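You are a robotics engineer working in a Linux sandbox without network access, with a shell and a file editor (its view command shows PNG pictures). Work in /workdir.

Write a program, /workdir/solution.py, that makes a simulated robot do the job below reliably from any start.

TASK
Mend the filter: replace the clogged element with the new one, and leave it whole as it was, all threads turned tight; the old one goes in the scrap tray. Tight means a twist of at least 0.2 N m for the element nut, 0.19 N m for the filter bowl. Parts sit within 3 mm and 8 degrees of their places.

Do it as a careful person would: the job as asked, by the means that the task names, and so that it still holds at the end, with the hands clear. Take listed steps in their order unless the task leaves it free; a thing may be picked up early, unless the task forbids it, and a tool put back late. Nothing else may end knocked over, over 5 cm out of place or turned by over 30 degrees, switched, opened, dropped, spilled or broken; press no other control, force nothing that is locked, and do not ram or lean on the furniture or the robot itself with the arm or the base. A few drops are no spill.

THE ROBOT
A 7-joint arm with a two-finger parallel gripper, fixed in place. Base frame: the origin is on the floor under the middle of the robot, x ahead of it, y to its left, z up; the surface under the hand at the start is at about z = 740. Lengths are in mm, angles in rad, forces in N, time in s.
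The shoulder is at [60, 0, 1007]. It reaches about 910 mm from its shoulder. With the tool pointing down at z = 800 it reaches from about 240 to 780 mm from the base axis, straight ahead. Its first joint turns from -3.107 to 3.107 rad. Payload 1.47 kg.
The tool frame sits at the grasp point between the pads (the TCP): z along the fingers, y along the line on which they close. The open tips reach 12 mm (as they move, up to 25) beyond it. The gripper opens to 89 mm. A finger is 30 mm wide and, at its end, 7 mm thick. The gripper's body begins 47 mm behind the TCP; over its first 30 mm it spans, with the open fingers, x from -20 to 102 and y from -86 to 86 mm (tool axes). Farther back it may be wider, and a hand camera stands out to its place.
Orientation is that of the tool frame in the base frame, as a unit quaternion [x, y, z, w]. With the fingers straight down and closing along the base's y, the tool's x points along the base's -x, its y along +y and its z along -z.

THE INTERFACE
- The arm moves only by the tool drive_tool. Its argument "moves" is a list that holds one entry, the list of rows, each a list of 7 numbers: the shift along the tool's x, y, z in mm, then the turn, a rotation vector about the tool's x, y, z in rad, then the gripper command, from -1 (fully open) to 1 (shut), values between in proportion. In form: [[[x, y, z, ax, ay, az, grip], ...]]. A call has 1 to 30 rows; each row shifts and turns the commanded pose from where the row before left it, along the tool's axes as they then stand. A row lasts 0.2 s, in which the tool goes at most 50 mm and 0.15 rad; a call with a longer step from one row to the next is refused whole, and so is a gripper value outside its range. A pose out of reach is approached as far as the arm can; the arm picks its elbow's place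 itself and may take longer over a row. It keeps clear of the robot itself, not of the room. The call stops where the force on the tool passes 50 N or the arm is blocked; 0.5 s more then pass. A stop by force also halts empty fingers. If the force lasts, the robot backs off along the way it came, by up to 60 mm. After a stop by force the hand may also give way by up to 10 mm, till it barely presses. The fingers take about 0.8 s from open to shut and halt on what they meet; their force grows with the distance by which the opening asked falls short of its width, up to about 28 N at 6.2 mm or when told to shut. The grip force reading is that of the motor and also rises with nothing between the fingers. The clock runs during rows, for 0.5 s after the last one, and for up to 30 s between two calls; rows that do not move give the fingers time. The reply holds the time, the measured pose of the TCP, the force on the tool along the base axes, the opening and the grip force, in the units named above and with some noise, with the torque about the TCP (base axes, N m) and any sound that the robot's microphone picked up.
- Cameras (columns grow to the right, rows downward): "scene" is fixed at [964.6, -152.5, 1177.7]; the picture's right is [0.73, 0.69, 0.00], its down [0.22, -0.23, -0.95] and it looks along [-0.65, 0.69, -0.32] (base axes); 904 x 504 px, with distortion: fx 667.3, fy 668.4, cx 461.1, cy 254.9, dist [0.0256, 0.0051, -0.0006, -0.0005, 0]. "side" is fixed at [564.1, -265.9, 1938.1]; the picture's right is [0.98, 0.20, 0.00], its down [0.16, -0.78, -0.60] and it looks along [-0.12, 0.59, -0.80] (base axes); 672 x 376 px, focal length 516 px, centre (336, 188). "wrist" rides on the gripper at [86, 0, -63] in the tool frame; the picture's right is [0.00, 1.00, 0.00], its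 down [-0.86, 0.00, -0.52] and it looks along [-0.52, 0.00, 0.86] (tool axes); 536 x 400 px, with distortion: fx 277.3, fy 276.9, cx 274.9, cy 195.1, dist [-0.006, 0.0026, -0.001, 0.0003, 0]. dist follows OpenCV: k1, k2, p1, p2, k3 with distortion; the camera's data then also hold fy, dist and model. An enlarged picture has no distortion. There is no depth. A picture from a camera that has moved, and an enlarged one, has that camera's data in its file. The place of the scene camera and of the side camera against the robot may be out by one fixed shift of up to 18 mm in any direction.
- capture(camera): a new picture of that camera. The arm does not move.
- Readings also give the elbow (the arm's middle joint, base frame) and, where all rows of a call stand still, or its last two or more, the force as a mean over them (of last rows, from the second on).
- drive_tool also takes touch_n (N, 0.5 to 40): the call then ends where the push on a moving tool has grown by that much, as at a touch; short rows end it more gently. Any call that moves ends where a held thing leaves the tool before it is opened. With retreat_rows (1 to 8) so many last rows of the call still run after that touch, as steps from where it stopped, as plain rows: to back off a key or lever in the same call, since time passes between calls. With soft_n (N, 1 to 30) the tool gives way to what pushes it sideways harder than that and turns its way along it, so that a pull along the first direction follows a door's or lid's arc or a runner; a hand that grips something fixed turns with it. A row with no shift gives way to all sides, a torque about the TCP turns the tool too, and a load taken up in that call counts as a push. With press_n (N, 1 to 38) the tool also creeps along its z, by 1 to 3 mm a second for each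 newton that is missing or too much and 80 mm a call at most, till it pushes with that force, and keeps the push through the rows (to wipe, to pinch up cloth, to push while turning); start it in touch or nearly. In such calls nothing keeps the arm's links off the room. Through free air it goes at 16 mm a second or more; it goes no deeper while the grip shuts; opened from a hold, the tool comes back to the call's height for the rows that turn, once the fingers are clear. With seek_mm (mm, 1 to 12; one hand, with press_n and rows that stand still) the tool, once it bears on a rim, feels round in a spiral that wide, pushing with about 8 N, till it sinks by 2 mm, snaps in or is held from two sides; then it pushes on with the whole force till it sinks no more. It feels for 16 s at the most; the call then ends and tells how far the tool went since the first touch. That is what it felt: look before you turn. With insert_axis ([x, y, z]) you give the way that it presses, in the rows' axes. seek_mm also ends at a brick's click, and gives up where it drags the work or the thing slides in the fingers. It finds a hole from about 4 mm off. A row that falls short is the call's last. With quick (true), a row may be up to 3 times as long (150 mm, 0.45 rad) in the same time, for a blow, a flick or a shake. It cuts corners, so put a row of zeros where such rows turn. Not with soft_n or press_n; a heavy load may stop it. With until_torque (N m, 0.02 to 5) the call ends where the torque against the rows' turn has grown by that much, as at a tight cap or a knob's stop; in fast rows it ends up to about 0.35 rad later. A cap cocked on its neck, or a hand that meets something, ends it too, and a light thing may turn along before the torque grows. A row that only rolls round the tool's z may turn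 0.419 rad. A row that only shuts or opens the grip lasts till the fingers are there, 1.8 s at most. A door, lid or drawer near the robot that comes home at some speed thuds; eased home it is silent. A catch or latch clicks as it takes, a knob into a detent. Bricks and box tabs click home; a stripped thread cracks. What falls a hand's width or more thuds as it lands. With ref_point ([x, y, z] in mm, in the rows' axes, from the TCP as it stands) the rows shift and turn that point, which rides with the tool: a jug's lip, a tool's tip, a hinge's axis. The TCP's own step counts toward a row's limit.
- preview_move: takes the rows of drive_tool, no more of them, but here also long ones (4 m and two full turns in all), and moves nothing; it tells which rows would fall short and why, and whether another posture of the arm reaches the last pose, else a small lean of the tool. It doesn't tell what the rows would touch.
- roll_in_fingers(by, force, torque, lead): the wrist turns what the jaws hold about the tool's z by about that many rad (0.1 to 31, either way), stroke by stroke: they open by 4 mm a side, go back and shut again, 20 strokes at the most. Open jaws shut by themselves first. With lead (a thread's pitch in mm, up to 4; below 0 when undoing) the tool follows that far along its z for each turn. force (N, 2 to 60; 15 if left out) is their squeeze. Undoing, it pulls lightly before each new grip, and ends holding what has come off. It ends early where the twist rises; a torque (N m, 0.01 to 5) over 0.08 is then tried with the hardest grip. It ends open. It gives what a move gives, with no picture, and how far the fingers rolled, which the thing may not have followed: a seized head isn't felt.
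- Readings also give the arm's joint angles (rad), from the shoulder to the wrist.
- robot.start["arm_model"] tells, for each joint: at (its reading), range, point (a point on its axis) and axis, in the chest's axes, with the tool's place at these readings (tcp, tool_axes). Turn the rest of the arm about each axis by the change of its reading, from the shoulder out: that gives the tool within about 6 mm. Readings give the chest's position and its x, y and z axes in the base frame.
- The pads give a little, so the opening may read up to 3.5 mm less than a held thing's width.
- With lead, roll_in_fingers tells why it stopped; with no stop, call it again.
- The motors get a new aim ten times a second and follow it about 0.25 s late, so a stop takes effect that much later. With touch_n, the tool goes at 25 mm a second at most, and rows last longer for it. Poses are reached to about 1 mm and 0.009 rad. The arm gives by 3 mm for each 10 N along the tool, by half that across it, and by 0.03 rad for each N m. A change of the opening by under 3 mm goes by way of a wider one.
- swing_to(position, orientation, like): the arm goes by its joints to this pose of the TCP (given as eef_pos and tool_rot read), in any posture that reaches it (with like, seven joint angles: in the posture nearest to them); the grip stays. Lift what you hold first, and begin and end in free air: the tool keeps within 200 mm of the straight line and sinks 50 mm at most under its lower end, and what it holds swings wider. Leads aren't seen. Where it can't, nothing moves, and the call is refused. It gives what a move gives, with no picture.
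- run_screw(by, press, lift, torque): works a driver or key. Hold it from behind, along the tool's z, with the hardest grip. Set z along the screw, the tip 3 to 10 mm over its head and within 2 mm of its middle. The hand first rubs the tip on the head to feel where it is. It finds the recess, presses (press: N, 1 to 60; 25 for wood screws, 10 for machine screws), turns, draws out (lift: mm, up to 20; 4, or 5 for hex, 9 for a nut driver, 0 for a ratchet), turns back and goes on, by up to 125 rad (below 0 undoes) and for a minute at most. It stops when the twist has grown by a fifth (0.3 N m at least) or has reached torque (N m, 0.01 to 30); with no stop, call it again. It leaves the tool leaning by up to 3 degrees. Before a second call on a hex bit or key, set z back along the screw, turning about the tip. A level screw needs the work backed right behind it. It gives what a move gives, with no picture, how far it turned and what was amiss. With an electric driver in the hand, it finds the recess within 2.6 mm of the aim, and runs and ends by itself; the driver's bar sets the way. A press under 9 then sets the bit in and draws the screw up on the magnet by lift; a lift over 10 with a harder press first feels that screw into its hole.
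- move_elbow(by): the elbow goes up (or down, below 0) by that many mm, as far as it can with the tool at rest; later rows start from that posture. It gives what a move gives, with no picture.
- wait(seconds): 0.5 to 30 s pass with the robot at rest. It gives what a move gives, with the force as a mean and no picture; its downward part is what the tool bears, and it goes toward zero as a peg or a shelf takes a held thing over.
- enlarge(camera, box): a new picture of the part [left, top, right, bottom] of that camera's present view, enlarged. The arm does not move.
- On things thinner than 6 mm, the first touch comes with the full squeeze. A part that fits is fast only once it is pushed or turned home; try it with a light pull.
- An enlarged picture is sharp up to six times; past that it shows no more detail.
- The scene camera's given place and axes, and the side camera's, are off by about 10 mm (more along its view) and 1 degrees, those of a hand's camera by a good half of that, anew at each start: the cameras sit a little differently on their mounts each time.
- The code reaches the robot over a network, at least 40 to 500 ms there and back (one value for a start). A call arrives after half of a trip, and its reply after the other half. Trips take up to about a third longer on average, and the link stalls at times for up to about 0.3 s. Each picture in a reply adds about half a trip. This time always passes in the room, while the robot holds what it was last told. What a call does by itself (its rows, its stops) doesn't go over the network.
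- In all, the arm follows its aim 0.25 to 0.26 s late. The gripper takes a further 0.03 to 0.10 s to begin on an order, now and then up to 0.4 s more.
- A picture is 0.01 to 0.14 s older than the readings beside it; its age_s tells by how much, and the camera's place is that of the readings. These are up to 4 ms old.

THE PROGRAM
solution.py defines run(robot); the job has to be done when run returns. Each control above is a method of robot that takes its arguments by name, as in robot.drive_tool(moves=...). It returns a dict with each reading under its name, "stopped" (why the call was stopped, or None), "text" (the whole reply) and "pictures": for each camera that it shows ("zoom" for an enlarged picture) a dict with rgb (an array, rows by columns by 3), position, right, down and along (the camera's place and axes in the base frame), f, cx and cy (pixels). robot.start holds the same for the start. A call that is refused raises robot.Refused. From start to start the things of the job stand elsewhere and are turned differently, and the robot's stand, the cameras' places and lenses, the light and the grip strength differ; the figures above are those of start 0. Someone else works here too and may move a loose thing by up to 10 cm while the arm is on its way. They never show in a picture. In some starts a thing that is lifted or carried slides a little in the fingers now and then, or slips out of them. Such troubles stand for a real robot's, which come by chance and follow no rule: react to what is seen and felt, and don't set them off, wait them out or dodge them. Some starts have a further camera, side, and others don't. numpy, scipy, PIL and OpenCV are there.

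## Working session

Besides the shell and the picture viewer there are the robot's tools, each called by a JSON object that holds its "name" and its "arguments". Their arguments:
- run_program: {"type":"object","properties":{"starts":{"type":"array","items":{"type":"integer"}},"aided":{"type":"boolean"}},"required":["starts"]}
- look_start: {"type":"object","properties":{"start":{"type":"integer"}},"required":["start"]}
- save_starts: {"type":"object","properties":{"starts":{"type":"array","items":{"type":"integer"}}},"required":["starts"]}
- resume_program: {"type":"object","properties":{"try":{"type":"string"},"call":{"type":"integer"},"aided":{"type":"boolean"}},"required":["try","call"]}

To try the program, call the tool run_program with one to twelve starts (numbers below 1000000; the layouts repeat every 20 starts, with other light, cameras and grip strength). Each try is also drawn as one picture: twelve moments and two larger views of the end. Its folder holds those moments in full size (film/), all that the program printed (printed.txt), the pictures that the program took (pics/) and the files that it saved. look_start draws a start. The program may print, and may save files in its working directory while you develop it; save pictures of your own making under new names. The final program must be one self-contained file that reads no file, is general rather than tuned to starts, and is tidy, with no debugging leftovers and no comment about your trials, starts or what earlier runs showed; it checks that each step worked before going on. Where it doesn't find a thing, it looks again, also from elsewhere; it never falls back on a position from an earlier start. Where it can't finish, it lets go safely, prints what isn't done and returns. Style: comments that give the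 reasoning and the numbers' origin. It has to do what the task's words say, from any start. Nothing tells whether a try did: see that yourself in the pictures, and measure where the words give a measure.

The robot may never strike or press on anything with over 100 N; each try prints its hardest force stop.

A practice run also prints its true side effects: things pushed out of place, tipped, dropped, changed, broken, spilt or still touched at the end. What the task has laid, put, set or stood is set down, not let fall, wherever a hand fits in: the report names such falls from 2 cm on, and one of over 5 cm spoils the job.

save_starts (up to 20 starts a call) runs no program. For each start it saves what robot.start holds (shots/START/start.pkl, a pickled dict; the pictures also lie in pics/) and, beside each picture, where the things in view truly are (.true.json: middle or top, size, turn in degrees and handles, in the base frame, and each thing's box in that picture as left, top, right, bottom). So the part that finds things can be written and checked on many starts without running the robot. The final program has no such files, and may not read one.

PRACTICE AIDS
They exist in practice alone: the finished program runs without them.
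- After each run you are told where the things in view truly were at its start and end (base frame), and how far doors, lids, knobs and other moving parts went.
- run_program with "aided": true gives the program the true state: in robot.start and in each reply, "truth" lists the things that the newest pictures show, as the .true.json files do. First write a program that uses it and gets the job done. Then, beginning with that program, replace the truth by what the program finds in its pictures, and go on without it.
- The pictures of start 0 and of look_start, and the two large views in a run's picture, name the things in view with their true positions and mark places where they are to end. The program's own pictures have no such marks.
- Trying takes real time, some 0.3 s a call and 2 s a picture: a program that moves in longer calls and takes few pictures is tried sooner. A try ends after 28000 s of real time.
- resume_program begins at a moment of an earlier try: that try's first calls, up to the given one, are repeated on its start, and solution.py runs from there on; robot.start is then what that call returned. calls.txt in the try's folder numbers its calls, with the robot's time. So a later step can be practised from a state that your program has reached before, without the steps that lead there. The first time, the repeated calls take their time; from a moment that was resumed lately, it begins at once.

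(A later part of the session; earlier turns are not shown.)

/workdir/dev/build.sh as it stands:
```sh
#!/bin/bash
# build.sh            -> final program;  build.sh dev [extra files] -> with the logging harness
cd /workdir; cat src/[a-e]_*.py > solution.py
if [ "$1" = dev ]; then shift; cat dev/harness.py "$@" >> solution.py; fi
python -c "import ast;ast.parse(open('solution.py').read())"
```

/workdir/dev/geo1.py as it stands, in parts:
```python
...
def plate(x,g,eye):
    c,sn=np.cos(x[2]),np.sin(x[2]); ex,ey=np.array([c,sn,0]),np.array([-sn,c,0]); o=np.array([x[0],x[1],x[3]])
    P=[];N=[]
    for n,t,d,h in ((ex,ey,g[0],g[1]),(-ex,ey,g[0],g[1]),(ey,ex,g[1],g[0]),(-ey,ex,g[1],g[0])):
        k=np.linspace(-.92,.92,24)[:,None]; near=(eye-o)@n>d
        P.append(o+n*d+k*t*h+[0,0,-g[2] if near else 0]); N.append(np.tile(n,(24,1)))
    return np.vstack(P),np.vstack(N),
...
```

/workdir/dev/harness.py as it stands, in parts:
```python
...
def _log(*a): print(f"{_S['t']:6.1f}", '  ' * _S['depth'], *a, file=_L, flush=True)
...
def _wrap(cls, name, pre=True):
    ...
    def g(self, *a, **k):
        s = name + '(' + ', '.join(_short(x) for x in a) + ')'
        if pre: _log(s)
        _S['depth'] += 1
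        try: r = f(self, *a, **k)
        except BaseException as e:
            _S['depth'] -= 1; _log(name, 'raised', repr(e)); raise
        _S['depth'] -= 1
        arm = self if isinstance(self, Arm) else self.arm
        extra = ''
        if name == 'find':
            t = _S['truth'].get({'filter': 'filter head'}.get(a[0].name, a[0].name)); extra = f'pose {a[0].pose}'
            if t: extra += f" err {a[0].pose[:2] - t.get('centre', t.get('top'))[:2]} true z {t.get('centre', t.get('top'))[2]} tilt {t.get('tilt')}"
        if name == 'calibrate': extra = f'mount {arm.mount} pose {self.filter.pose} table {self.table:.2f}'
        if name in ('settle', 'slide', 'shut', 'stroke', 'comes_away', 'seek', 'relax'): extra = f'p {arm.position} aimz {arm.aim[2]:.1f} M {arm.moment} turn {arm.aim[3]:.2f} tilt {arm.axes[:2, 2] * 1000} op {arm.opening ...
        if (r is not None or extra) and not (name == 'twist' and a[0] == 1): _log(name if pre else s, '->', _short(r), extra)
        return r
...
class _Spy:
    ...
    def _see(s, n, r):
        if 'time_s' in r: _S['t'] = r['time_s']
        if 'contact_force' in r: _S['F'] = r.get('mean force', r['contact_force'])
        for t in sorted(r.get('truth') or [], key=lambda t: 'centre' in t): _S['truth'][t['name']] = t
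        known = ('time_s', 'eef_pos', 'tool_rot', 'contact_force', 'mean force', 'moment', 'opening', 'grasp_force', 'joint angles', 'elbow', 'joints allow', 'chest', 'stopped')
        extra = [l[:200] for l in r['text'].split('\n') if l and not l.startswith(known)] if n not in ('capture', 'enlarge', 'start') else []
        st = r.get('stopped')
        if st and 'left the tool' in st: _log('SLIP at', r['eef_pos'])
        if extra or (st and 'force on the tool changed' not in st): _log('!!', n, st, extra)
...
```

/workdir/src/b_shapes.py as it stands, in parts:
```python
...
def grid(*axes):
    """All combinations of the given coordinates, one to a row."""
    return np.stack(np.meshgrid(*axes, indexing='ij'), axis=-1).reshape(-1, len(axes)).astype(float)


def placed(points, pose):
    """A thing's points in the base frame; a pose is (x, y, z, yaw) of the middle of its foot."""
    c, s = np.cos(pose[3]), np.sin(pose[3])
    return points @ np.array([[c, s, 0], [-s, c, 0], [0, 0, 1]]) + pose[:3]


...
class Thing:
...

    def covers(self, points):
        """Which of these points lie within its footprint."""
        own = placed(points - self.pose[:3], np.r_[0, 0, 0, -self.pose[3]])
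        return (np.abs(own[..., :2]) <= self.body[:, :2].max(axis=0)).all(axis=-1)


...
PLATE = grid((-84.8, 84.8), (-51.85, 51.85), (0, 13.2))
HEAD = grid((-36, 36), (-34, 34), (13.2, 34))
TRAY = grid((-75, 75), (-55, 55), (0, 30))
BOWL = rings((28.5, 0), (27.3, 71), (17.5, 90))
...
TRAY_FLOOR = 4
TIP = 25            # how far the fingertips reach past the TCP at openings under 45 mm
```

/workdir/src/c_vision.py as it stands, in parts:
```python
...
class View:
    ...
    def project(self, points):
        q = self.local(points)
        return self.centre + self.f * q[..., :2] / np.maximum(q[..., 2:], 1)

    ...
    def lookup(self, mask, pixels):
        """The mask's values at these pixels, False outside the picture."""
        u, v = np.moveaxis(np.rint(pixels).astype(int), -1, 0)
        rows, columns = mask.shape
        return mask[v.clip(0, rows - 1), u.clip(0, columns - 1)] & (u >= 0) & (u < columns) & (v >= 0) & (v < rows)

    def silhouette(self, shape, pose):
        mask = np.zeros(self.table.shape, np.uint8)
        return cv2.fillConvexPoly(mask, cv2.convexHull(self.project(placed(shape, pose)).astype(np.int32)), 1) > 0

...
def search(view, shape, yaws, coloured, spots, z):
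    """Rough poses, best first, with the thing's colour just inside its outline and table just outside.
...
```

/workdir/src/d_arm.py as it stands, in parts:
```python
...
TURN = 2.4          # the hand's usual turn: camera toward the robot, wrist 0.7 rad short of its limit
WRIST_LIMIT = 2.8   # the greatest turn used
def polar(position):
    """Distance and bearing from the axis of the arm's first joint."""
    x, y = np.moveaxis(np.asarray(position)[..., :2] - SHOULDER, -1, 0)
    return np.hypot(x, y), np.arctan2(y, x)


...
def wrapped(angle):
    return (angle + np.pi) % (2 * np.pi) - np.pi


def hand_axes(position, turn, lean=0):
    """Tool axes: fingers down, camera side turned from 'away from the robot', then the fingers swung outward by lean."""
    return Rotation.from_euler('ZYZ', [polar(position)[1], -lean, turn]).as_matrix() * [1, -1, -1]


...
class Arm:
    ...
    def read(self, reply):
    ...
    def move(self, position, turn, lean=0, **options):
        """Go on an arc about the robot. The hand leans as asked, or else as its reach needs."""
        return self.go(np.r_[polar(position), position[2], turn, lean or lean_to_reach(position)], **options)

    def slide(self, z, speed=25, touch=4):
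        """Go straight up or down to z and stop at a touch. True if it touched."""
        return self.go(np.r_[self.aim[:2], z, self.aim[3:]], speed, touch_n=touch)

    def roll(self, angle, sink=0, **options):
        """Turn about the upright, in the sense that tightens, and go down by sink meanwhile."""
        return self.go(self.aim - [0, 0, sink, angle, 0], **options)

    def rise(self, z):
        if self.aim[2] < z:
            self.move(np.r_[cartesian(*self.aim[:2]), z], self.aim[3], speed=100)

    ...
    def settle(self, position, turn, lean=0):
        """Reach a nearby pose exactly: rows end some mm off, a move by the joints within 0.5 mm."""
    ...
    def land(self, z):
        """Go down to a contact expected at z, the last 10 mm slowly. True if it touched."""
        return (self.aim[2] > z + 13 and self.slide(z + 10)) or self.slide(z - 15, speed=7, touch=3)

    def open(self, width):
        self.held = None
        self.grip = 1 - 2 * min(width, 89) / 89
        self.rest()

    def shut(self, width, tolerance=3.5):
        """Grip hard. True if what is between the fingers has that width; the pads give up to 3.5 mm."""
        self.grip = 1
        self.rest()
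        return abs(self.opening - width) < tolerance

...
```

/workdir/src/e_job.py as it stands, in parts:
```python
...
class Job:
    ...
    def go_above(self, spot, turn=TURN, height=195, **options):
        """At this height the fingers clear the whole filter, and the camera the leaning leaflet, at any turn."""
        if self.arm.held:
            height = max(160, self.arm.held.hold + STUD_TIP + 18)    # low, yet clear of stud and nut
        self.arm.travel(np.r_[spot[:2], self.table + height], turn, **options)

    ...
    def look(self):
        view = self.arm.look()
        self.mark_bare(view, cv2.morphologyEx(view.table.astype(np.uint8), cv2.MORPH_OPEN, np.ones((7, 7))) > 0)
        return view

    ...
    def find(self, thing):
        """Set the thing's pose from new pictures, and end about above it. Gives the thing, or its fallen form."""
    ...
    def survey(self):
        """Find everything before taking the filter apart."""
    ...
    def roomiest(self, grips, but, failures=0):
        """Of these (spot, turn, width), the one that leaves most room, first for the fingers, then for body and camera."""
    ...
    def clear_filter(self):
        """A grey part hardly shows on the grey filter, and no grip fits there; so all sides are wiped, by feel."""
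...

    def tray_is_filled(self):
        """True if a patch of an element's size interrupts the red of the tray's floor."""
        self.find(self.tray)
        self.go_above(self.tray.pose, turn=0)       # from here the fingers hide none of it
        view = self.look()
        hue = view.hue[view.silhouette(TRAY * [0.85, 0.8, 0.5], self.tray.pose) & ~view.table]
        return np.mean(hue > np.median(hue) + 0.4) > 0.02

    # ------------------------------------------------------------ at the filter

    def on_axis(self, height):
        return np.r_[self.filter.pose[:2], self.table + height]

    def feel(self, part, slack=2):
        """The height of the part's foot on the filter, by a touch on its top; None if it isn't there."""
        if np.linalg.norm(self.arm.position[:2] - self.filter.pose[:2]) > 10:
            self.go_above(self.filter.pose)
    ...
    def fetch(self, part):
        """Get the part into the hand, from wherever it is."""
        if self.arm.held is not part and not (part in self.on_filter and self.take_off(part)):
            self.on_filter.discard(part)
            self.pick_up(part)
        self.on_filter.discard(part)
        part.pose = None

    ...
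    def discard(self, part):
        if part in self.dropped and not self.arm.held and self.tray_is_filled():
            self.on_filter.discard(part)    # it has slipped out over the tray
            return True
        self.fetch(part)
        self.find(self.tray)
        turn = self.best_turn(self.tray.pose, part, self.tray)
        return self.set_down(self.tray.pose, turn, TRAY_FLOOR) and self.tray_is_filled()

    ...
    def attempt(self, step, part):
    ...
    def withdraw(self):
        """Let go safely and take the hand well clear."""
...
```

```bash
cd /workdir; python - <<'E'
def sub(f,a,b):
    s=open(f).read(); assert s.count(a)==1,(f,a,s.count(a)); open(f,'w').write(s.replace(a,b))
E='src/e_job.py'
s=open(E).read()
a=s.index('    def tray_is_filled('); b=s.index('    # ------------------------------------------------------------ at the filter')
s=s[:a]+'''    def patch_in_tray(self):
        """The points, 2 mm apart, of what interrupts the red of the tray's floor; None if that is too small for an element."""
        self.find(self.tray)
        self.go_above(self.tray.pose, turn=0)       # from here the fingers hide none of it
        view = self.look()
        points = placed(grid(np.arange(-64, 65, 2), np.arange(-44, 45, 2), (TRAY_FLOOR + 15,)), self.tray.pose)
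        red = np.median(view.hue[view.silhouette(points, np.zeros(4))])
        patch = points[view.lookup((view.hue > red + 0.4) & ~view.table, view.project(points))]
        return patch if len(patch) > 0.03 * len(points) else None

    def set_down_anew(self, patch):
        """Lift an element that has fallen into the tray and put it down properly, if the fingers fit in beside it."""
        ways = []
        for turn in np.linspace(-TURN, TURN, 25):
            axes = hand_axes(self.tray.pose, turn)
            low, high = np.percentile(patch @ axes, (2, 98), axis=0)
            middle, width = axes @ (low + high) / 2, high[1] - low[1] + 8
            corners = middle + grid((-15, 15), (-width / 2 - 7, width / 2 + 7), (0,)) @ axes.T
            ways.append(((TRAY.max(axis=0) - np.abs(self.tray.own(corners)))[:, :2].min(), turn, width, middle))
        _, turn, width, middle = max(ways, key=lambda way: way[:2])
        self.go_above(middle, turn)
        self.arm.open(width)
        z = self.table + TRAY_FLOOR + TIP + 8
        if not self.arm.slide(z) and self.arm.shut(36, tolerance=12):     # across, along or slantwise
            self.arm.slide(z + 12)
            self.arm.land(z)
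        self.arm.open(width)
        self.arm.slide(z + 60)

'''+s[b:]
open(E,'w').write(s)
sub(E,'''        if part in self.dropped and not self.arm.held and self.tray_is_filled():
            self.on_filter.discard(part)    # it has slipped out over the tray
            return True
''','''        patch = self.patch_in_tray() if part in self.dropped and not self.arm.held else None
        if patch is not None:       # it has slipped out over the tray
            self.set_down_anew(patch)
            return self.patch_in_tray() is not None
''')
sub(E,"TRAY_FLOOR) and self.tray_is_filled()","TRAY_FLOOR) and self.patch_in_tray() is not None")
sub('src/b_shapes.py','''    def covers(self, points):
        """Which of these points lie within its footprint."""
        own = placed(points - self.pose[:3], np.r_[0, 0, 0, -self.pose[3]])
        return (np.abs(own[..., :2]) <= self.body[:, :2].max(axis=0)).all(axis=-1)
''','''    def own(self, points):
        """Points of the base frame in its own frame."""
        return placed(points - self.pose[:3], np.r_[0, 0, 0, -self.pose[3]])

    def covers(self, points):
        """Which of these points lie within its footprint."""
        return (np.abs(self.own(points)[..., :2]) <= self.body[:, :2].max(axis=0)).all(axis=-1)
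''')
sub('dev/harness.py',"tray_is_filled","patch_in_tray")
sub('dev/harness.py',"reseat","set_down_anew")
sub('dev/harness.py',"        if name == 'calibrate'","        if name == 'patch_in_tray': extra = f'{None if r is None else (len(r), r.mean(0))}'\n        if name == 'calibrate'")
E
cat > dev/x5.py <<'E'

import os, re
def _resume(robot, run='019'):
    k = int(re.search(r'start(\d+)', os.getcwd()).group(1)); T = _S['truth']
    L = open(f'/workdir/runs/{run}_start{k}/log.txt').read()
    m = re.findall(r'mount \[(.*?)\] pose \[(.*?)\] table (\S+)', L)[-1]
    r = robot.capture(camera='wrist'); r2 = robot.capture(camera='scene')
    st = dict(robot.start); st['pictures'] = {**r['pictures'], **r2['pictures']}
    robot.start = st
    job = Job(robot); arm = job.arm
    arm.mount = np.array(m[0].split(), float); job.table = float(m[2]); job.filter.pose = np.array(m[1].split(), float)
    arm.grip = 1 - 2 * arm.opening / 89
    job.bare |= job.filter.covers(job.cells)
    for turn in (2.4, 0, -2.0):
        job.go_above(job.filter.pose, turn); job.look()
    for thing in job.things[1:]:
        t = T.get(thing.name)
        if t and 'centre' in t and t['foot_top_z'][0] < 742 and t['tilt'] in (0, 180):
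            thing.pose = np.r_[t['centre'][:2], job.table, np.radians(t['yaw'])]; job.on_filter.discard(thing)
    return k, job
def _where(robot, job, part):
    _S['truth'].pop(part.name, None); robot.capture(camera='scene'); robot.capture(camera='wrist'); t = _S['truth'].get(part.name); f = _S['truth']['filter head']
    _log('WHERE', t and (job.filter.own(np.array(t['centre'])), t['tilt']), 'filter', f['centre'], f['yaw'])
def _experiment(robot):
    k, job = _resume(robot)
    part = {30: job.nut, 32: job.bowl, 33: job.nut, 36: job.new, 38: job.nut}[k]
    _where(robot, job, part)
    w = job.wipe
    def wipe(*a):
        r = w(*a); _where(robot, job, part); return r
    job.wipe = wipe
    job.clear_filter()
    job.dropped.add(part); job.on_filter.add(part); part.pose = job.filter.pose
    def get(p): job.fetch(p); return True
    job.attempt(get, part); print('recovered')
    job.withdraw()
E
dev/build.sh dev dev/x5.py; for p in "30 863.6" "32 629.3" "33 1058.1" "36 792.3" "38 1254.7"; do set -- $p; awk -v t=$2 '$2>t-1.5 && $2<t+1 && $4=="wait"' runs/019_start$1/calls.txt; done
```

```text
337 863.6 s wait
282 629.3 s wait
452 1058.1 s wait
351 792.3 s wait
512 1254.7 s wait
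```

{"name": "resume_program", "arguments": {"try": "019_start38", "call": 512, "aided": true}}

```text
start 38: the program ran to its end; ended at 2607 s after 538 calls; force stops 1, the hardest at 56 N; side effects: none; picture: runs/020_start38/film.png
truly, at the start (base frame, mm): filter head middle [587.0, 137.0, 787.0], turned -18.0 degrees; new element middle [500.0, -86.0, 759.0], turned 119.0 degrees; element nut middle [587.0, 137.0, 829.0], turned -18.0 degrees; filter bowl middle [587.0, 137.0, 819.0], turned -18.0 degrees; clogged element middle [587.0, 137.0, 803.0], turned -18.0 degrees; scrap tray top [578.0, 339.0, 744.0], turned -90.0 degrees
truly, at the end (base frame, mm): filter head middle [587.0, 137.0, 787.0], turned -18.0 degrees; new element middle [500.0, -86.0, 759.0], turned 119.0 degrees; element nut middle [391.0, 346.0, 747.0], turned 18.0 degrees; filter bowl middle [600.0, -26.0, 785.0], turned 99.0 degrees; clogged element middle [587.0, 137.0, 803.0], turned -18.0 degrees; scrap tray top [578.0, 339.0, 744.0], turned -90.0 degrees; scrap tray middle [578.0, 339.0, 755.0], turned -90.0 degrees
recovered
```

```bash
cd /workdir; cut -c1-220 runs/020_start38/log.txt | grep -v "matches\|agreement" | head -150
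```

```text
1247.3  !! drive_tool None ['stops so far: 1, the hardest at 56 N']
1252.6  !! drive_tool None ['stops so far: 1, the hardest at 56 N']
1255.2  !! drive_tool None ['stops so far: 1, the hardest at 56 N']
1257.6  !! drive_tool None ['stops so far: 1, the hardest at 56 N']
1257.6  WHERE (array([-115.36, -158.99,    7.1 ]), 0) filter [587.0, 137.0, 787.0] -18.0
1257.6  clear_filter()
1257.6    find(filter)
1262.1      !! drive_tool None ['stops so far: 1, the hardest at 56 N']
1262.1    find -> filter pose [587.89 136.32 739.9    2.84] err [ 0.89 -0.68] true z 787.0 tilt 0
1262.1    wipe(2.84, -25, 36.00, 84.80)
1262.1      roomiest([[[493.39 192.01 739.9 ],2.42,0],[[493.39 192.01 739.9 ],-0.72,0]], None) -> [[493.39 192.01 739.9 ],2.42,0] 
1263.9      !! drive_tool None ['stops so far: 1, the hardest at 56 N']
1265.5      !! drive_tool None ['stops so far: 1, the hardest at 56 N']
1271.8        !! drive_tool None ['stops so far: 1, the hardest at 56 N']
1271.8      slide(802.40) -> False p [557.3 172.2 803.3] aimz 802.4 M 0.03 turn 2.51 tilt [-6.24 -1.07] op 11.9 F [0.3, 0.4, 0.6]
1273.3      !! drive_tool None ['stops so far: 1, the hardest at 56 N']
1275.0        !! drive_tool None ['stops so far: 1, the hardest at 56 N']
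1275.0      slide(784.90) -> False p [543.9 177.  785.8] aimz 784.9 M 0.0 turn 2.49 tilt [-6.24 -1.07] op 11.9 F [-0.2, -0.5, 0.2]
1278.1      !! drive_tool None ['stops so far: 1, the hardest at 56 N']
1284.8        !! drive_tool None ['stops so far: 1, the hardest at 56 N']
1286.0        !! drive_tool None ['stops so far: 1, the hardest at 56 N']
1286.0      slide(934.90) -> False p [494.  191.8 934.5] aimz 934.9 M 0.0 turn 2.42 tilt [-2.28 -1.68] op 11.9 F [-0.3, -0.1, 0.7]
1286.0    wipe -> False 
1286.0    WHERE (array([-114.91, -159.15,    7.1 ]), 0) filter [587.0, 137.0, 787.0] -18.0
1286.0    wipe(2.84, 25, 36.00, 84.80)
1286.0      roomiest([[[478.49 144.28 739.9 ],2.51,0],[[478.49 144.28 739.9 ],-0.63,0]], None) -> [[478.49 144.28 739.9 ],2.51,0] 
1288.2      !! drive_tool None ['stops so far: 1, the hardest at 56 N']
1289.3      !! drive_tool None ['stops so far: 1, the hardest at 56 N']
1295.7        !! drive_tool None ['stops so far: 1, the hardest at 56 N']
1295.7      slide(802.40) -> False p [542.5 124.3 801.4] aimz 802.4 M -0.01 turn 2.59 tilt [-4.25 -1.38] op 11.9 F [-0.2, 0.6, -0.1]
1297.2      !! drive_tool None ['stops so far: 1, the hardest at 56 N']
1299.0        !! drive_tool stopped in row 5: the force on the tool changed by as much as was asked; the commanded pose now lies on the row's line, as far along as the tool got ['stops so far: 1, the hardest at 56 N']
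1300.2        !! drive_tool None ['stops so far: 1, the hardest at 56 N']
1300.2      slide(784.90) -> True p [529.7 129.6 786.4] aimz 786.4 M -0.03 turn 2.57 tilt [-4.25 -1.38] op 11.9 F [0.08, -0.15, -0.3]
1301.4      !! drive_tool None ['stops so far: 1, the hardest at 56 N']
1302.9      !! drive_tool stopped in row 1: the force on the tool changed by as much as was asked; the commanded pose now lies on the row's line, as far along as the tool got ['stops so far: 1, the hardest at 56 N']
1304.0      !! drive_tool None ['stops so far: 1, the hardest at 56 N']
1305.3        !! drive_tool stopped in row 3: the force on the tool changed by as much as was asked; the commanded pose now lies on the row's line, as far along as the tool got ['stops so far: 1, the hardest at 56 N']
1306.4        !! drive_tool None ['stops so far: 1, the hardest at 56 N']
1306.4      slide(934.90) -> True p [516.3 134.7 785.8] aimz 785.8 M 0.02 turn 2.56 tilt [-13.86   2.03] op 11.9 F [-0.42, 0.13, -0.22]
1306.4    wipe -> True 
1306.4    WHERE (array([-114.91, -159.15,    7.1 ]), 0) filter [587.0, 137.0, 787.0] -18.0
1306.4    wipe(2.84, 25, 36.00, 84.80)
1306.4      roomiest([[[478.49 144.28 739.9 ],2.51,0],[[478.49 144.28 739.9 ],-0.63,0]], None) -> [[478.49 144.28 739.9 ],2.51,0] 
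1309.7      !! drive_tool None ['stops so far: 1, the hardest at 56 N']
1310.8      !! drive_tool None ['stops so far: 1, the hardest at 56 N']
1311.9      !! drive_tool None ['stops so far: 1, the hardest at 56 N']
1318.2        !! drive_tool None ['stops so far: 1, the hardest at 56 N']
1318.2      slide(802.40) -> False p [543.2 123.4 802. ] aimz 802.4 M -0.05 turn 2.59 tilt [-15.81   2.4 ] op 11.9 F [-0.2, -0.3, 0.0]
1319.7      !! drive_tool None ['stops so far: 1, the hardest at 56 N']
1321.4        !! drive_tool None ['stops so far: 1, the hardest at 56 N']
1321.4      slide(784.90) -> False p [529.3 127.7 784.9] aimz 784.9 M 0.0 turn 2.57 tilt [-13.84   2.1 ] op 11.9 F [-0.8, -0.1, 0.8]
1324.5      !! drive_tool None ['stops so far: 1, the hardest at 56 N']
1331.2        !! drive_tool None ['stops so far: 1, the hardest at 56 N']
1332.4        !! drive_tool None ['stops so far: 1, the hardest at 56 N']
1332.4      slide(934.90) -> False p [481.5 143.2 934.1] aimz 934.9 M 0.01 turn 2.51 tilt [-13.84   2.1 ] op 11.9 F [0.1, 0.2, 0.8]
1332.4    wipe -> False 
1332.4    WHERE (array([-114.91, -159.15,    7.1 ]), 0) filter [587.0, 137.0, 787.0] -18.0
1332.4    wipe(4.41, -25, 34.00, 51.85)
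1332.4      roomiest([[[542.02  73.28 739.9 ],-2.02,0],[[542.02  73.28 739.9 ],1.12,0]], None) -> [[542.02  73.28 739.9 ],-2.02,0] 
1339.9      !! drive_tool None ['stops so far: 1, the hardest at 56 N']
1341.6      !! drive_tool None ['stops so far: 1, the hardest at 56 N']
1342.7      !! drive_tool None ['stops so far: 1, the hardest at 56 N']
1349.0        !! drive_tool None ['stops so far: 1, the hardest at 56 N']
1349.0      slide(802.40) -> False p [553.7 105.7 799.8] aimz 802.4 M 0.01 turn -2.09 tilt [-20.     0.17] op 11.9 F [-0.2, 0.2, 0.3]
1350.5      !! drive_tool None ['stops so far: 1, the hardest at 56 N']
1352.2        !! drive_tool None ['stops so far: 1, the hardest at 56 N']
1352.2      slide(784.90) -> False p [549.2  94.3 783.3] aimz 784.9 M -0.06 turn -2.06 tilt [-18.81  -1.44] op 11.9 F [0.1, 0.3, 0.1]
1354.1      !! drive_tool None ['stops so far: 1, the hardest at 56 N']
1360.8        !! drive_tool None ['stops so far: 1, the hardest at 56 N']
1361.9        !! drive_tool None ['stops so far: 1, the hardest at 56 N']
1361.9      slide(934.90) -> False p [543.7  72.4 931.8] aimz 934.9 M -0.02 turn -2.02 tilt [-18.81  -1.44] op 11.9 F [-0.4, 0.2, 0.7]
1361.9    wipe -> False 
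1361.9    WHERE (array([-114.91, -159.15,    7.1 ]), 0) filter [587.0, 137.0, 787.0] -18.0
1361.9    wipe(4.41, 25, 34.00, 51.85)
1361.9      roomiest([[[589.74  58.38 739.9 ],-1.98,0],[[589.74  58.38 739.9 ],1.16,0]], None) -> [[589.74  58.38 739.9 ],-1.98,0] 
1364.0      !! drive_tool None ['stops so far: 1, the hardest at 56 N']
1365.2      !! drive_tool None ['stops so far: 1, the hardest at 56 N']
1371.5        !! drive_tool None ['stops so far: 1, the hardest at 56 N']
1371.5      slide(802.40) -> False p [600.1  90.5 799.7] aimz 802.4 M 0.01 turn -2.04 tilt [-20.     0.17] op 11.9 F [-0.3, 0.2, 0.5]
1373.0      !! drive_tool None ['stops so far: 1, the hardest at 56 N']
1374.7        !! drive_tool None ['stops so far: 1, the hardest at 56 N']
1374.7      slide(784.90) -> False p [596.8  78.6 782.4] aimz 784.9 M 0.01 turn -2.02 tilt [-18.81  -1.44] op 11.9 F [-0.1, 0.2, 0.1]
1376.6      !! drive_tool None ['stops so far: 1, the hardest at 56 N']
1383.3        !! drive_tool None ['stops so far: 1, the hardest at 56 N']
1384.4        !! drive_tool None ['stops so far: 1, the hardest at 56 N']
1384.4      slide(934.90) -> False p [592.   57.  929.5] aimz 934.9 M -0.01 turn -1.98 tilt [-18.81  -1.44] op 11.9 F [0.1, 0.1, 0.3]
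1384.4    wipe -> False 
1384.4    WHERE (array([-114.91, -159.15,    7.1 ]), 0) filter [587.0, 137.0, 787.0] -18.0
1384.4    wipe(5.98, -25, 36.00, 84.80)
1384.4      roomiest([[[682.38  80.63 739.9 ],-0.43,0],[[682.38  80.63 739.9 ],2.71,0]], None) -> [[682.38  80.63 739.9 ],-0.43,0] 
1388.5      !! drive_tool None ['stops so far: 1, the hardest at 56 N']
1389.7      !! drive_tool None ['stops so far: 1, the hardest at 56 N']
1396.1        !! drive_tool stopped in row 28: the force on the tool changed by as much as was asked; the commanded pose now lies on the row's line, as far along as the tool got ['stops so far: 1, the hardest at 56 N']
1397.2        !! drive_tool None ['stops so far: 1, the hardest at 56 N']
1397.2      slide(802.40) -> True p [618.5 100.6 799.1] aimz 799.1 M -0.04 turn -0.48 tilt [-18.09   0.72] op 11.9 F [-0.18, -0.16, 0.18]
1398.4      !! drive_tool None ['stops so far: 1, the hardest at 56 N']
1399.9      !! drive_tool stopped in row 2: the force on the tool changed by as much as was asked; the commanded pose now lies on the row's line, as far along as the tool got ['stops so far: 1, the hardest at 56 N']
1401.3      !! drive_tool None ['stops so far: 1, the hardest at 56 N']
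1402.5        !! drive_tool stopped in row 3: the force on the tool changed by as much as was asked; the commanded pose now lies on the row's line, as far along as the tool got ['stops so far: 1, the hardest at 56 N']
1403.7        !! drive_tool None ['stops so far: 1, the hardest at 56 N']
1403.7      slide(784.90) -> True p [628.1  95.9 795.9] aimz 795.9 M -0.02 turn -0.47 tilt [-11.87   1.81] op 11.6 F [3.99, -2.35, -2.07]
1404.8      !! drive_tool None ['stops so far: 1, the hardest at 56 N']
1408.0      !! drive_tool None ['stops so far: 1, the hardest at 56 N']
1414.7        !! drive_tool None ['stops so far: 1, the hardest at 56 N']
1414.7      slide(934.90) -> False p [682.9  83.8 934.1] aimz 934.9 M -0.03 turn -0.43 tilt [-19.48   4.94] op 12.0 F [-0.6, 0.1, -0.9]
1414.7    wipe -> True 
1414.7    WHERE (array([-114.91, -159.15,    7.1 ]), 0) filter [587.0, 137.0, 787.0] -18.0
1414.7    wipe(5.98, -25, 36.00, 84.80)
1414.7      roomiest([[[682.38  80.63 739.9 ],-0.43,0],[[682.38  80.63 739.9 ],2.71,0]], None) -> [[682.38  80.63 739.9 ],-0.43,0] 
1416.7      !! drive_tool None ['stops so far: 1, the hardest at 56 N']
1417.9      !! drive_tool None ['stops so far: 1, the hardest at 56 N']
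1424.3        !! drive_tool None ['stops so far: 1, the hardest at 56 N']
1424.3      slide(802.40) -> False p [616.3 104.1 803. ] aimz 802.4 M 0.01 turn -0.48 tilt [-19.47   4.96] op 12.0 F [-0.4, -0.1, -0.1]
1425.8      !! drive_tool None ['stops so far: 1, the hardest at 56 N']
1427.6        !! drive_tool stopped in row 5: the force on the tool changed by as much as was asked; the commanded pose now lies on the row's line, as far along as the tool got ['stops so far: 1, the hardest at 56 N']
1428.8        !! drive_tool None ['stops so far: 1, the hardest at 56 N']
1428.8      slide(784.90) -> True p [630.5  99.4 787.2] aimz 787.2 M 0.0 turn -0.47 tilt [-17.5    4.64] op 12.0 F [0.32, 0.07, 0.11]
1429.9      !! drive_tool None ['stops so far: 1, the hardest at 56 N']
1431.0      !! drive_tool stopped in row 1: the force on the tool changed by as much as was asked; the commanded pose now lies on the row's line, as far along as the tool got ['stops so far: 1, the hardest at 56 N']
1432.2      !! drive_tool None ['stops so far: 1, the hardest at 56 N']
1438.9        !! drive_tool None ['stops so far: 1, the hardest at 56 N']
1439.8        !! drive_tool None ['stops so far: 1, the hardest at 56 N']
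1439.8      slide(934.90) -> False p [635.3  97.8 935.6] aimz 934.9 M 0.02 turn -0.47 tilt [-17.5    4.64] op 12.0 F [-0.07, -0.21, 0.36]
1439.8    wipe -> True 
1439.8    WHERE (array([-114.91, -159.15,    7.1 ]), 0) filter [587.0, 137.0, 787.0] -18.0
1439.8    wipe(5.98, -25, 36.00, 84.80)
1439.8      roomiest([[[682.38  80.63 739.9 ],-0.43,0],[[682.38  80.63 739.9 ],2.71,0]], None) -> [[682.38  80.63 739.9 ],-0.43,0] 
1441.8      !! drive_tool None ['stops so far: 1, the hardest at 56 N']
1442.9      !! drive_tool None ['stops so far: 1, the hardest at 56 N']
1449.2        !! drive_tool None ['stops so far: 1, the hardest at 56 N']
1449.2      slide(802.40) -> False p [618.4 101.8 803. ] aimz 802.4 M 0.04 turn -0.48 tilt [-19.47   4.96] op 12.0 F [1.0, 0.0, 0.4]
1450.8      !! drive_tool None ['stops so far: 1, the hardest at 56 N']
1452.5        !! drive_tool None ['stops so far: 1, the hardest at 56 N']
1452.5      slide(784.90) -> False p [631.7  96.7 786.1] aimz 784.9 M 0.01 turn -0.47 tilt [-19.47   4.96] op 11.6 F [0.2, -1.7, 1.2]
1453.9      !! drive_tool stopped in row 1: the force on the tool changed by as much as was asked; the commanded pose now lies on the row's line, as far along as the tool got ['stops so far: 1, the hardest at 56 N']
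1455.1      !! drive_tool None ['stops so far: 1, the hardest at 56 N']
1461.8        !! drive_tool None ['stops so far: 1, the hardest at 56 N']
1462.9        !! drive_tool None ['stops so far: 1, the hardest at 56 N']
1462.9      slide(934.90) -> False p [642.   94.  935.3] aimz 934.9 M -0.01 turn -0.46 tilt [-17.5    4.64] op 11.9 F [-0.3, -0.3, 0.1]
1462.9    wipe -> False 
1462.9    WHERE (array([-114.91, -159.15,    7.1 ]), 0) filter [587.0, 137.0, 787.0] -18.0
1462.9    wipe(5.98, 25, 36.00, 84.80)
1462.9      roomiest([[[697.28 128.36 739.9 ],-0.50,0],[[697.28 128.36 739.9 ],2.64,0]], None) -> [[697.28 128.36 739.9 ],-0.50,0] 
1465.0      !! drive_tool None ['stops so far: 1, the hardest at 56 N']
1466.1      !! drive_tool None ['stops so far: 1, the hardest at 56 N']
1472.5        !! drive_tool None ['stops so far: 1, the hardest at 56 N']
1472.5      slide(802.40) -> False p [633.  148.9 802.9] aimz 802.4 M 0.04 turn -0.56 tilt [-17.49   4.72] op 11.9 F [-0.2, -0.6, -0.3]
1474.0      !! drive_tool None ['stops so far: 1, the hardest at 56 N']
1475.7        !! drive_tool None ['stops so far: 1, the hardest at 56 N']
```

```bash
cd /workdir; grep -v "matches\|agreement\|stops so far" runs/020_start38/log.txt | cut -c1-200 | awk '/attempt\(get/{f=1} f' | head -70; nproc; python - <<'E'
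def sub(f,a,b):
    s=open(f).read(); assert s.count(a)==1,(f,a,s.count(a)); open(f,'w').write(s.replace(a,b))
E='src/e_job.py'
s=open(E).read()
a=s.index('    def wipe('); b=s.index('    def patch_in_tray(')
s=s[:a]+'''    def wipe(self, yaw, stations):
        """Draw the fingertips outward over the filter's head, then over its plate. True if they came down on something.

        They push what lies ahead of them, and drag what lies under them with about 5 N.
        """
        turns = yaw - polar(stations)[1]
        ways = [(stations[2], turn, 0) for turn in wrapped(turns[2] + np.array([0, np.pi])) if abs(turn) < WRIST_LIMIT]
        turns += self.roomiest(ways, None)[1] - turns[2]
        self.go_above(stations[0], turns[0])
        self.arm.open(14)
        self.arm.settle(stations[0] + [0, 0, 185], turns[0])
        found = False
        for level, station, turn in zip((39, 19), stations[1:], turns[1:]):     # 5 mm over the head, 6 over the plate
            if self.arm.slide(self.table + level + TIP, touch=3):
                found = True
                self.arm.roll(0, sink=1.5)
            self.arm.move(np.r_[station[:2], self.arm.aim[2]], turn, touch_n=10)
        self.arm.rise(self.table + 195)
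        return found

    def clear_filter(self):
        """A grey part hardly shows on the grey filter, and no grip fits there; so all sides are wiped, by feel."""
        self.find(self.filter)
        for quarter in range(4):
            yaw = self.filter.pose[3] + quarter * np.pi / 2
            # The 30 mm wide fingers start clear of the boss, step down past head and screws, and end past the plate.
            way = (39, 53, 74) if quarter % 2 else (39, 70, 107)
            for lane in (-28, 28):      # beside the pipe fittings
                for _ in range(3):
                    if not self.wipe(yaw, placed(grid(way, (lane,), (0,)), np.r_[self.filter.pose[:3], yaw])):
                        break

'''+s[b:]
open(E,'w').write(s)
sub('src/b_shapes.py','HEAD = grid((-36, 36), (-34, 34), (13.2, 34))\n','')
sub('dev/harness.py',"if l and not l.startswith(known)]","if l and not l.startswith(known + ('stops so far',))]")
E
cat > dev/x6.py <<'E'

import os
def _where(robot, job, part):
    _S['truth'].pop(part.name, None); robot.capture(camera='scene'); t = _S['truth'].get(part.name); f = _S['truth']['filter head']
    w = t and 'centre' in t and (job.filter.own(np.array(t['centre'])).round(), t['tilt'])
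    _log('WHERE', w, 'filter', f['centre'], f['yaw']); return w
def _experiment(robot):
    # practice: let the part go low over the filter (or the tray), then recover it
    job = Job(robot); arm = job.arm; T = _S['truth']
    k = int(os.getcwd().split('start')[-1]); rng = np.random.default_rng(k)
    job.survey()
    part = [job.nut, job.new, job.nut, job.bowl, job.nut, job.old, job.nut, job.new, job.nut, job.bowl, job.nut, job.old][k % 12]
    job.attempt(job.remove, job.bowl)
    if part in (job.nut, job.old): job.attempt(job.remove, job.nut)
    def get(p): job.fetch(p); return True
    w = job.wipe
    def wipe(*a):
        r = w(*a)
        if r: _where(robot, job, part)
        return r
    job.wipe = wipe
    c = job.clear_filter
    def clear():
        c(); print('   after wiping', _where(robot, job, part), _S['t'])
    job.clear_filter = clear
    for n in range(6):
        try: job.attempt(get, part)
        except Failed as e: print('drop', n - 1, 'NOT recovered:', e); break
        if n: print('drop', n - 1, 'recovered', _S['t'])
        if _S['t'] > 1300: break
        try:
            if part is job.old:
                job.find(job.tray); at = placed(np.array([[rng.uniform(-45, 45), rng.uniform(-25, 25), 0]]), job.tray.pose)[0]
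                job.go_above(at, rng.uniform(-2.4, 2.4)); arm.move(np.r_[at[:2], arm.aim[2]], arm.aim[3], 0.3)
            else:
                own = np.array([rng.uniform(45, 75), rng.uniform(-42, 42), 0]) if rng.random() < 0.75 or part is not job.nut else np.array([rng.uniform(22, 34), rng.uniform(27, 34), 0])
                at = placed((own * [rng.choice([-1, 1]), 1, 1])[None], job.filter.pose)[0]
                turn = wrapped(job.filter.pose[3] - polar(at)[1] + (own[0] and 0) + np.array([0, np.pi])); turn = turn[np.argmin(np.abs(turn))]
                job.go_above(at, turn); arm.slide(job.table + part.hold + (75 if part is not job.bowl else 45))
            arm.open(part.width + 12)
        except Slipped: print('real slip')
        job.dropped.add(part); job.on_filter.add(part); part.pose = np.r_[arm.position[:2], job.table, 0]
        arm.rise(job.table + 195); print('drop', n, part.name, _where(robot, job, part), _S['t'])
        if part is job.old:
            job.attempt(job.discard, part); _where(robot, job, part); break
    job.withdraw()
E
dev/build.sh dev dev/x6.py
```

```text
1533.7  attempt(get, element nut)
1533.7    take_off(element nut)
1533.7      find(filter)
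1537.6      find -> filter pose [587.75 136.5  739.9    2.84] err [ 0.75 -0.5 ] true z 787.0 tilt 0
1543.8        settle([587.75 136.5  882.1 ], 2.40) -> True p [588.1 136.1 881.7] aimz 882.1 M 0.05 turn 2.40 tilt [0.48 1.94] op 13.8 F [-0.2, -0.1, -0.3]
1548.3        slide(858.10) -> False p [587.9 136.  858.4] aimz 858.1 M 0.01 turn 2.40 tilt [0.96 3.88] op 13.8 F [-0.2, 0.1, -0.2]
1550.2        slide(882.10) -> False p [588.4 137.1 883.6] aimz 882.1 M 0.0 turn 2.40 tilt [0.96 3.88] op 13.8 F [0.3, -0.6, 1.0]
1550.2    take_off -> False 
1550.2    pick_up(element nut)
1550.2      find(element nut)
1596.5      find -> element nut pose [745.96 253.61 739.9    0.02] err [ 0.96 -0.39] true z 747.0 tilt 0
1596.5      lay_out(element nut, element nut, 0)
1596.5        roomiest([[[745.96 253.61 739.9 ],-0.33,26],[[751.27 253.73 739.9 ],-0.33,26],[[740.64 253.49 739.9 ],-0.33,26],[[745.96 253.61 739.9 ],0.06,26]], element nut, 0) -> [[740.64 253.49 739.
1613.3        settle([740.64 253.49 789.9 ], -0.33) -> False p [739.3 252.1 801. ] aimz 801.0 M 0.01 turn -0.33 tilt [41.75 20.45] op 47.8 F [0.05, -0.02, 0.19]
1613.3      lay_out -> False 
1613.3      find(element nut)
1620.6      find -> element nut pose [745.82 253.66 739.9    0.04] err [ 0.82 -0.34] true z 747.0 tilt 0
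1620.6      lay_out(element nut, element nut, 1)
1620.6        roomiest([[[745.82 253.66 739.9 ],-0.32,26],[[751.13 253.85 739.9 ],-0.32,26],[[740.5  253.47 739.9 ],-0.32,26],[[745.82 253.66 739.9 ],0.07,26]], element nut, 1) -> [[745.82 253.66 739.
1639.3        settle([745.82 253.66 789.9 ], -2.67) -> False p [747.9 255.5 800. ] aimz 800.0 M -0.01 turn -2.67 tilt [64.95 26.01] op 47.8 F [-0.18, 0.15, 0.84]
1639.3      lay_out -> False 
1639.3      find(element nut)
1650.8      find -> element nut pose [745.69 253.75 739.9    0.06] err [ 0.69 -0.25] true z 747.0 tilt 0
1650.8      lay_out(element nut, element nut, 2)
1650.8        roomiest([[[745.69 253.75 739.9 ],-0.29,26],[[751.   254.09 739.9 ],-0.29,26],[[740.38 253.42 739.9 ],-0.29,26],[[745.69 253.75 739.9 ],0.10,26]], element nut, 2) -> [[743.97 248.72 739.
1668.6        settle([743.97 248.72 789.9 ], -2.25) -> True p [743.3 249.  789.6] aimz 789.9 M 0.02 turn -2.25 tilt [36.73 13.88] op 47.8 F [-1.2, 0.2, 0.4]
1671.1        slide(766.90) -> True p [742.9 248.9 786.3] aimz 786.3 M 0.02 turn -2.25 tilt [42.3  12.94] op 47.8 F [-1.21, 0.02, 1.45]
1671.1      lay_out -> False 
1671.1      find(element nut)
1682.1      find -> element nut pose [745.71 253.69 739.9    0.11] err [ 0.71 -0.31] true z 747.0 tilt 0
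1682.1      lay_out(element nut, element nut, 3)
1682.1        roomiest([[[745.71 253.69 739.9 ],-0.24,26],[[751.   254.28 739.9 ],-0.24,26],[[740.43 253.11 739.9 ],-0.24,26],[[745.71 253.69 739.9 ],0.15,26]], element nut, 3) -> [[745.71 253.69 739.
1699.7        settle([745.71 253.69 789.9 ], -2.21) -> False p [749.2 254.  798. ] aimz 798.0 M -0.04 turn -2.21 tilt [60.79 25.54] op 47.8 F [-1.49, -0.24, 0.78]
1699.7      lay_out -> False 
1699.7      find(element nut)
1705.3      find -> element nut pose [745.87 253.59 739.9    0.14] err [ 0.87 -0.41] true z 747.0 tilt 0
1705.3      lay_out(element nut, element nut, 4)
1705.3        roomiest([[[745.87 253.59 739.9 ],-0.22,26],[[751.14 254.31 739.9 ],-0.22,26],[[740.6  252.87 739.9 ],-0.22,26],[[745.87 253.59 739.9 ],0.17,26]], element nut, 4) -> [[744.52 248.45 739.
1723.5        settle([744.52 248.45 789.9 ], -2.18) -> False p [748.4 248.3 791.7] aimz 791.7 M 0.0 turn -2.18 tilt [45.88 22.26] op 47.8 F [-2.41, 0.02, 1.28]
1723.5      lay_out -> False 
1723.5      find(element nut)
1734.3      find -> element nut pose [745.89 253.77 739.9    0.16] err [ 0.89 -0.23] true z 747.0 tilt 0
1734.3      lay_out(element nut, element nut, 5)
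1734.3        roomiest([[[745.89 253.77 739.9 ],-0.20,26],[[751.14 254.61 739.9 ],-0.20,26],[[740.64 252.93 739.9 ],-0.20,26],[[745.89 253.77 739.9 ],0.20,26]], element nut, 5) -> [[745.89 253.77 739.
1752.8        settle([745.89 253.77 789.9 ], -2.55) -> False p [750.2 254.7 798.1] aimz 798.1 M 0.0 turn -2.55 tilt [68.68 28.01] op 47.8 F [-1.56, 0.29, 2.03]
1752.8      lay_out -> False 
1752.8      find(element nut)
1758.8      find -> element nut pose [746.11 253.7  739.9    0.18] err [ 1.11 -0.3 ] true z 747.0 tilt 0
1758.8      lay_out(element nut, element nut, 6)
1758.8        roomiest([[[746.11 253.7  739.9 ],-0.17,26],[[751.34 254.66 739.9 ],-0.17,26],[[740.87 252.74 739.9 ],-0.17,26],[[746.11 253.7  739.9 ],0.22,26]], element nut, 6) -> [[741.64 250.81 739.
1772.6        settle([741.64 250.81 789.9 ], 0.22) -> False p [745.9 249.6 792. ] aimz 792.0 M 0.03 turn 0.22 tilt [34.23 18.31] op 47.8 F [0.1, -0.27, -0.13]
1772.6      lay_out -> False 
1772.6      find(element nut)
1779.3      find -> element nut pose [745.93 253.59 739.9    0.18] err [ 0.93 -0.41] true z 747.0 tilt 0
1779.3      lay_out(element nut, element nut, 7)
1779.3        roomiest([[[745.93 253.59 739.9 ],-0.18,26],[[751.17 254.53 739.9 ],-0.18,26],[[740.7  252.65 739.9 ],-0.18,26],[[745.93 253.59 739.9 ],0.22,26]], element nut, 7) -> [[745.93 253.59 739.
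1794.5        settle([745.93 253.59 789.9 ], -0.96) -> True p [745.5 253.6 789.9] aimz 789.9 M -0.02 turn -0.96 tilt [59.62 23.26] op 47.8 F [0.4, 0.2, -0.5]
1797.1        slide(766.90) -> True p [746.4 253.7 783.8] aimz 783.8 M 0.02 turn -0.96 tilt [60.22 25.17] op 47.4 F [-1.05, -0.8, 0.72]
1797.1      lay_out -> False 
1797.1      find(element nut)
1802.4      find -> element nut pose [745.71 253.47 739.9    0.17] err [ 0.71 -0.53] true z 747.0 tilt 0
1802.4      lay_out(element nut, element nut, 8)
1802.4        roomiest([[[745.71 253.47 739.9 ],-0.19,26],[[750.95 254.37 739.9 ],-0.19,26],[[740.46 252.58 739.9 ],-0.19,26],[[745.71 253.47 739.9 ],0.21,26]], element nut, 8) -> [[742.63 249.13 739.
1820.7        settle([742.63 249.13 789.9 ], -2.54) -> True p [742.5 249.7 789.7] aimz 789.9 M -0.01 turn -2.54 tilt [40.09 13.93] op 48.0 F [0.3, -0.9, 0.7]
1823.3        slide(766.90) -> True p [742.7 249.6 782.1] aimz 782.1 M 0.04 turn -2.54 tilt [40.09 13.93] op 47.4 F [-1.47, 0.19, 0.39]
1823.3      lay_out -> False 
1823.3      find(element nut)
1834.9      find -> element nut pose [745.59 253.59 739.9    0.17] err [ 0.59 -0.41] true z 747.0 tilt 0
1834.9      lay_out(element nut, element nut, 9)
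1834.9        roomiest([[[745.59 253.59 739.9 ],-0.19,26],[[750.84 254.47 739.9 ],-0.19,26],[[740.34 252.72 739.9 ],-0.19,26],[[745.59 253.59 739.9 ],0.20,26]], element nut, 9) -> [[742.5  249.26 739.
2
```

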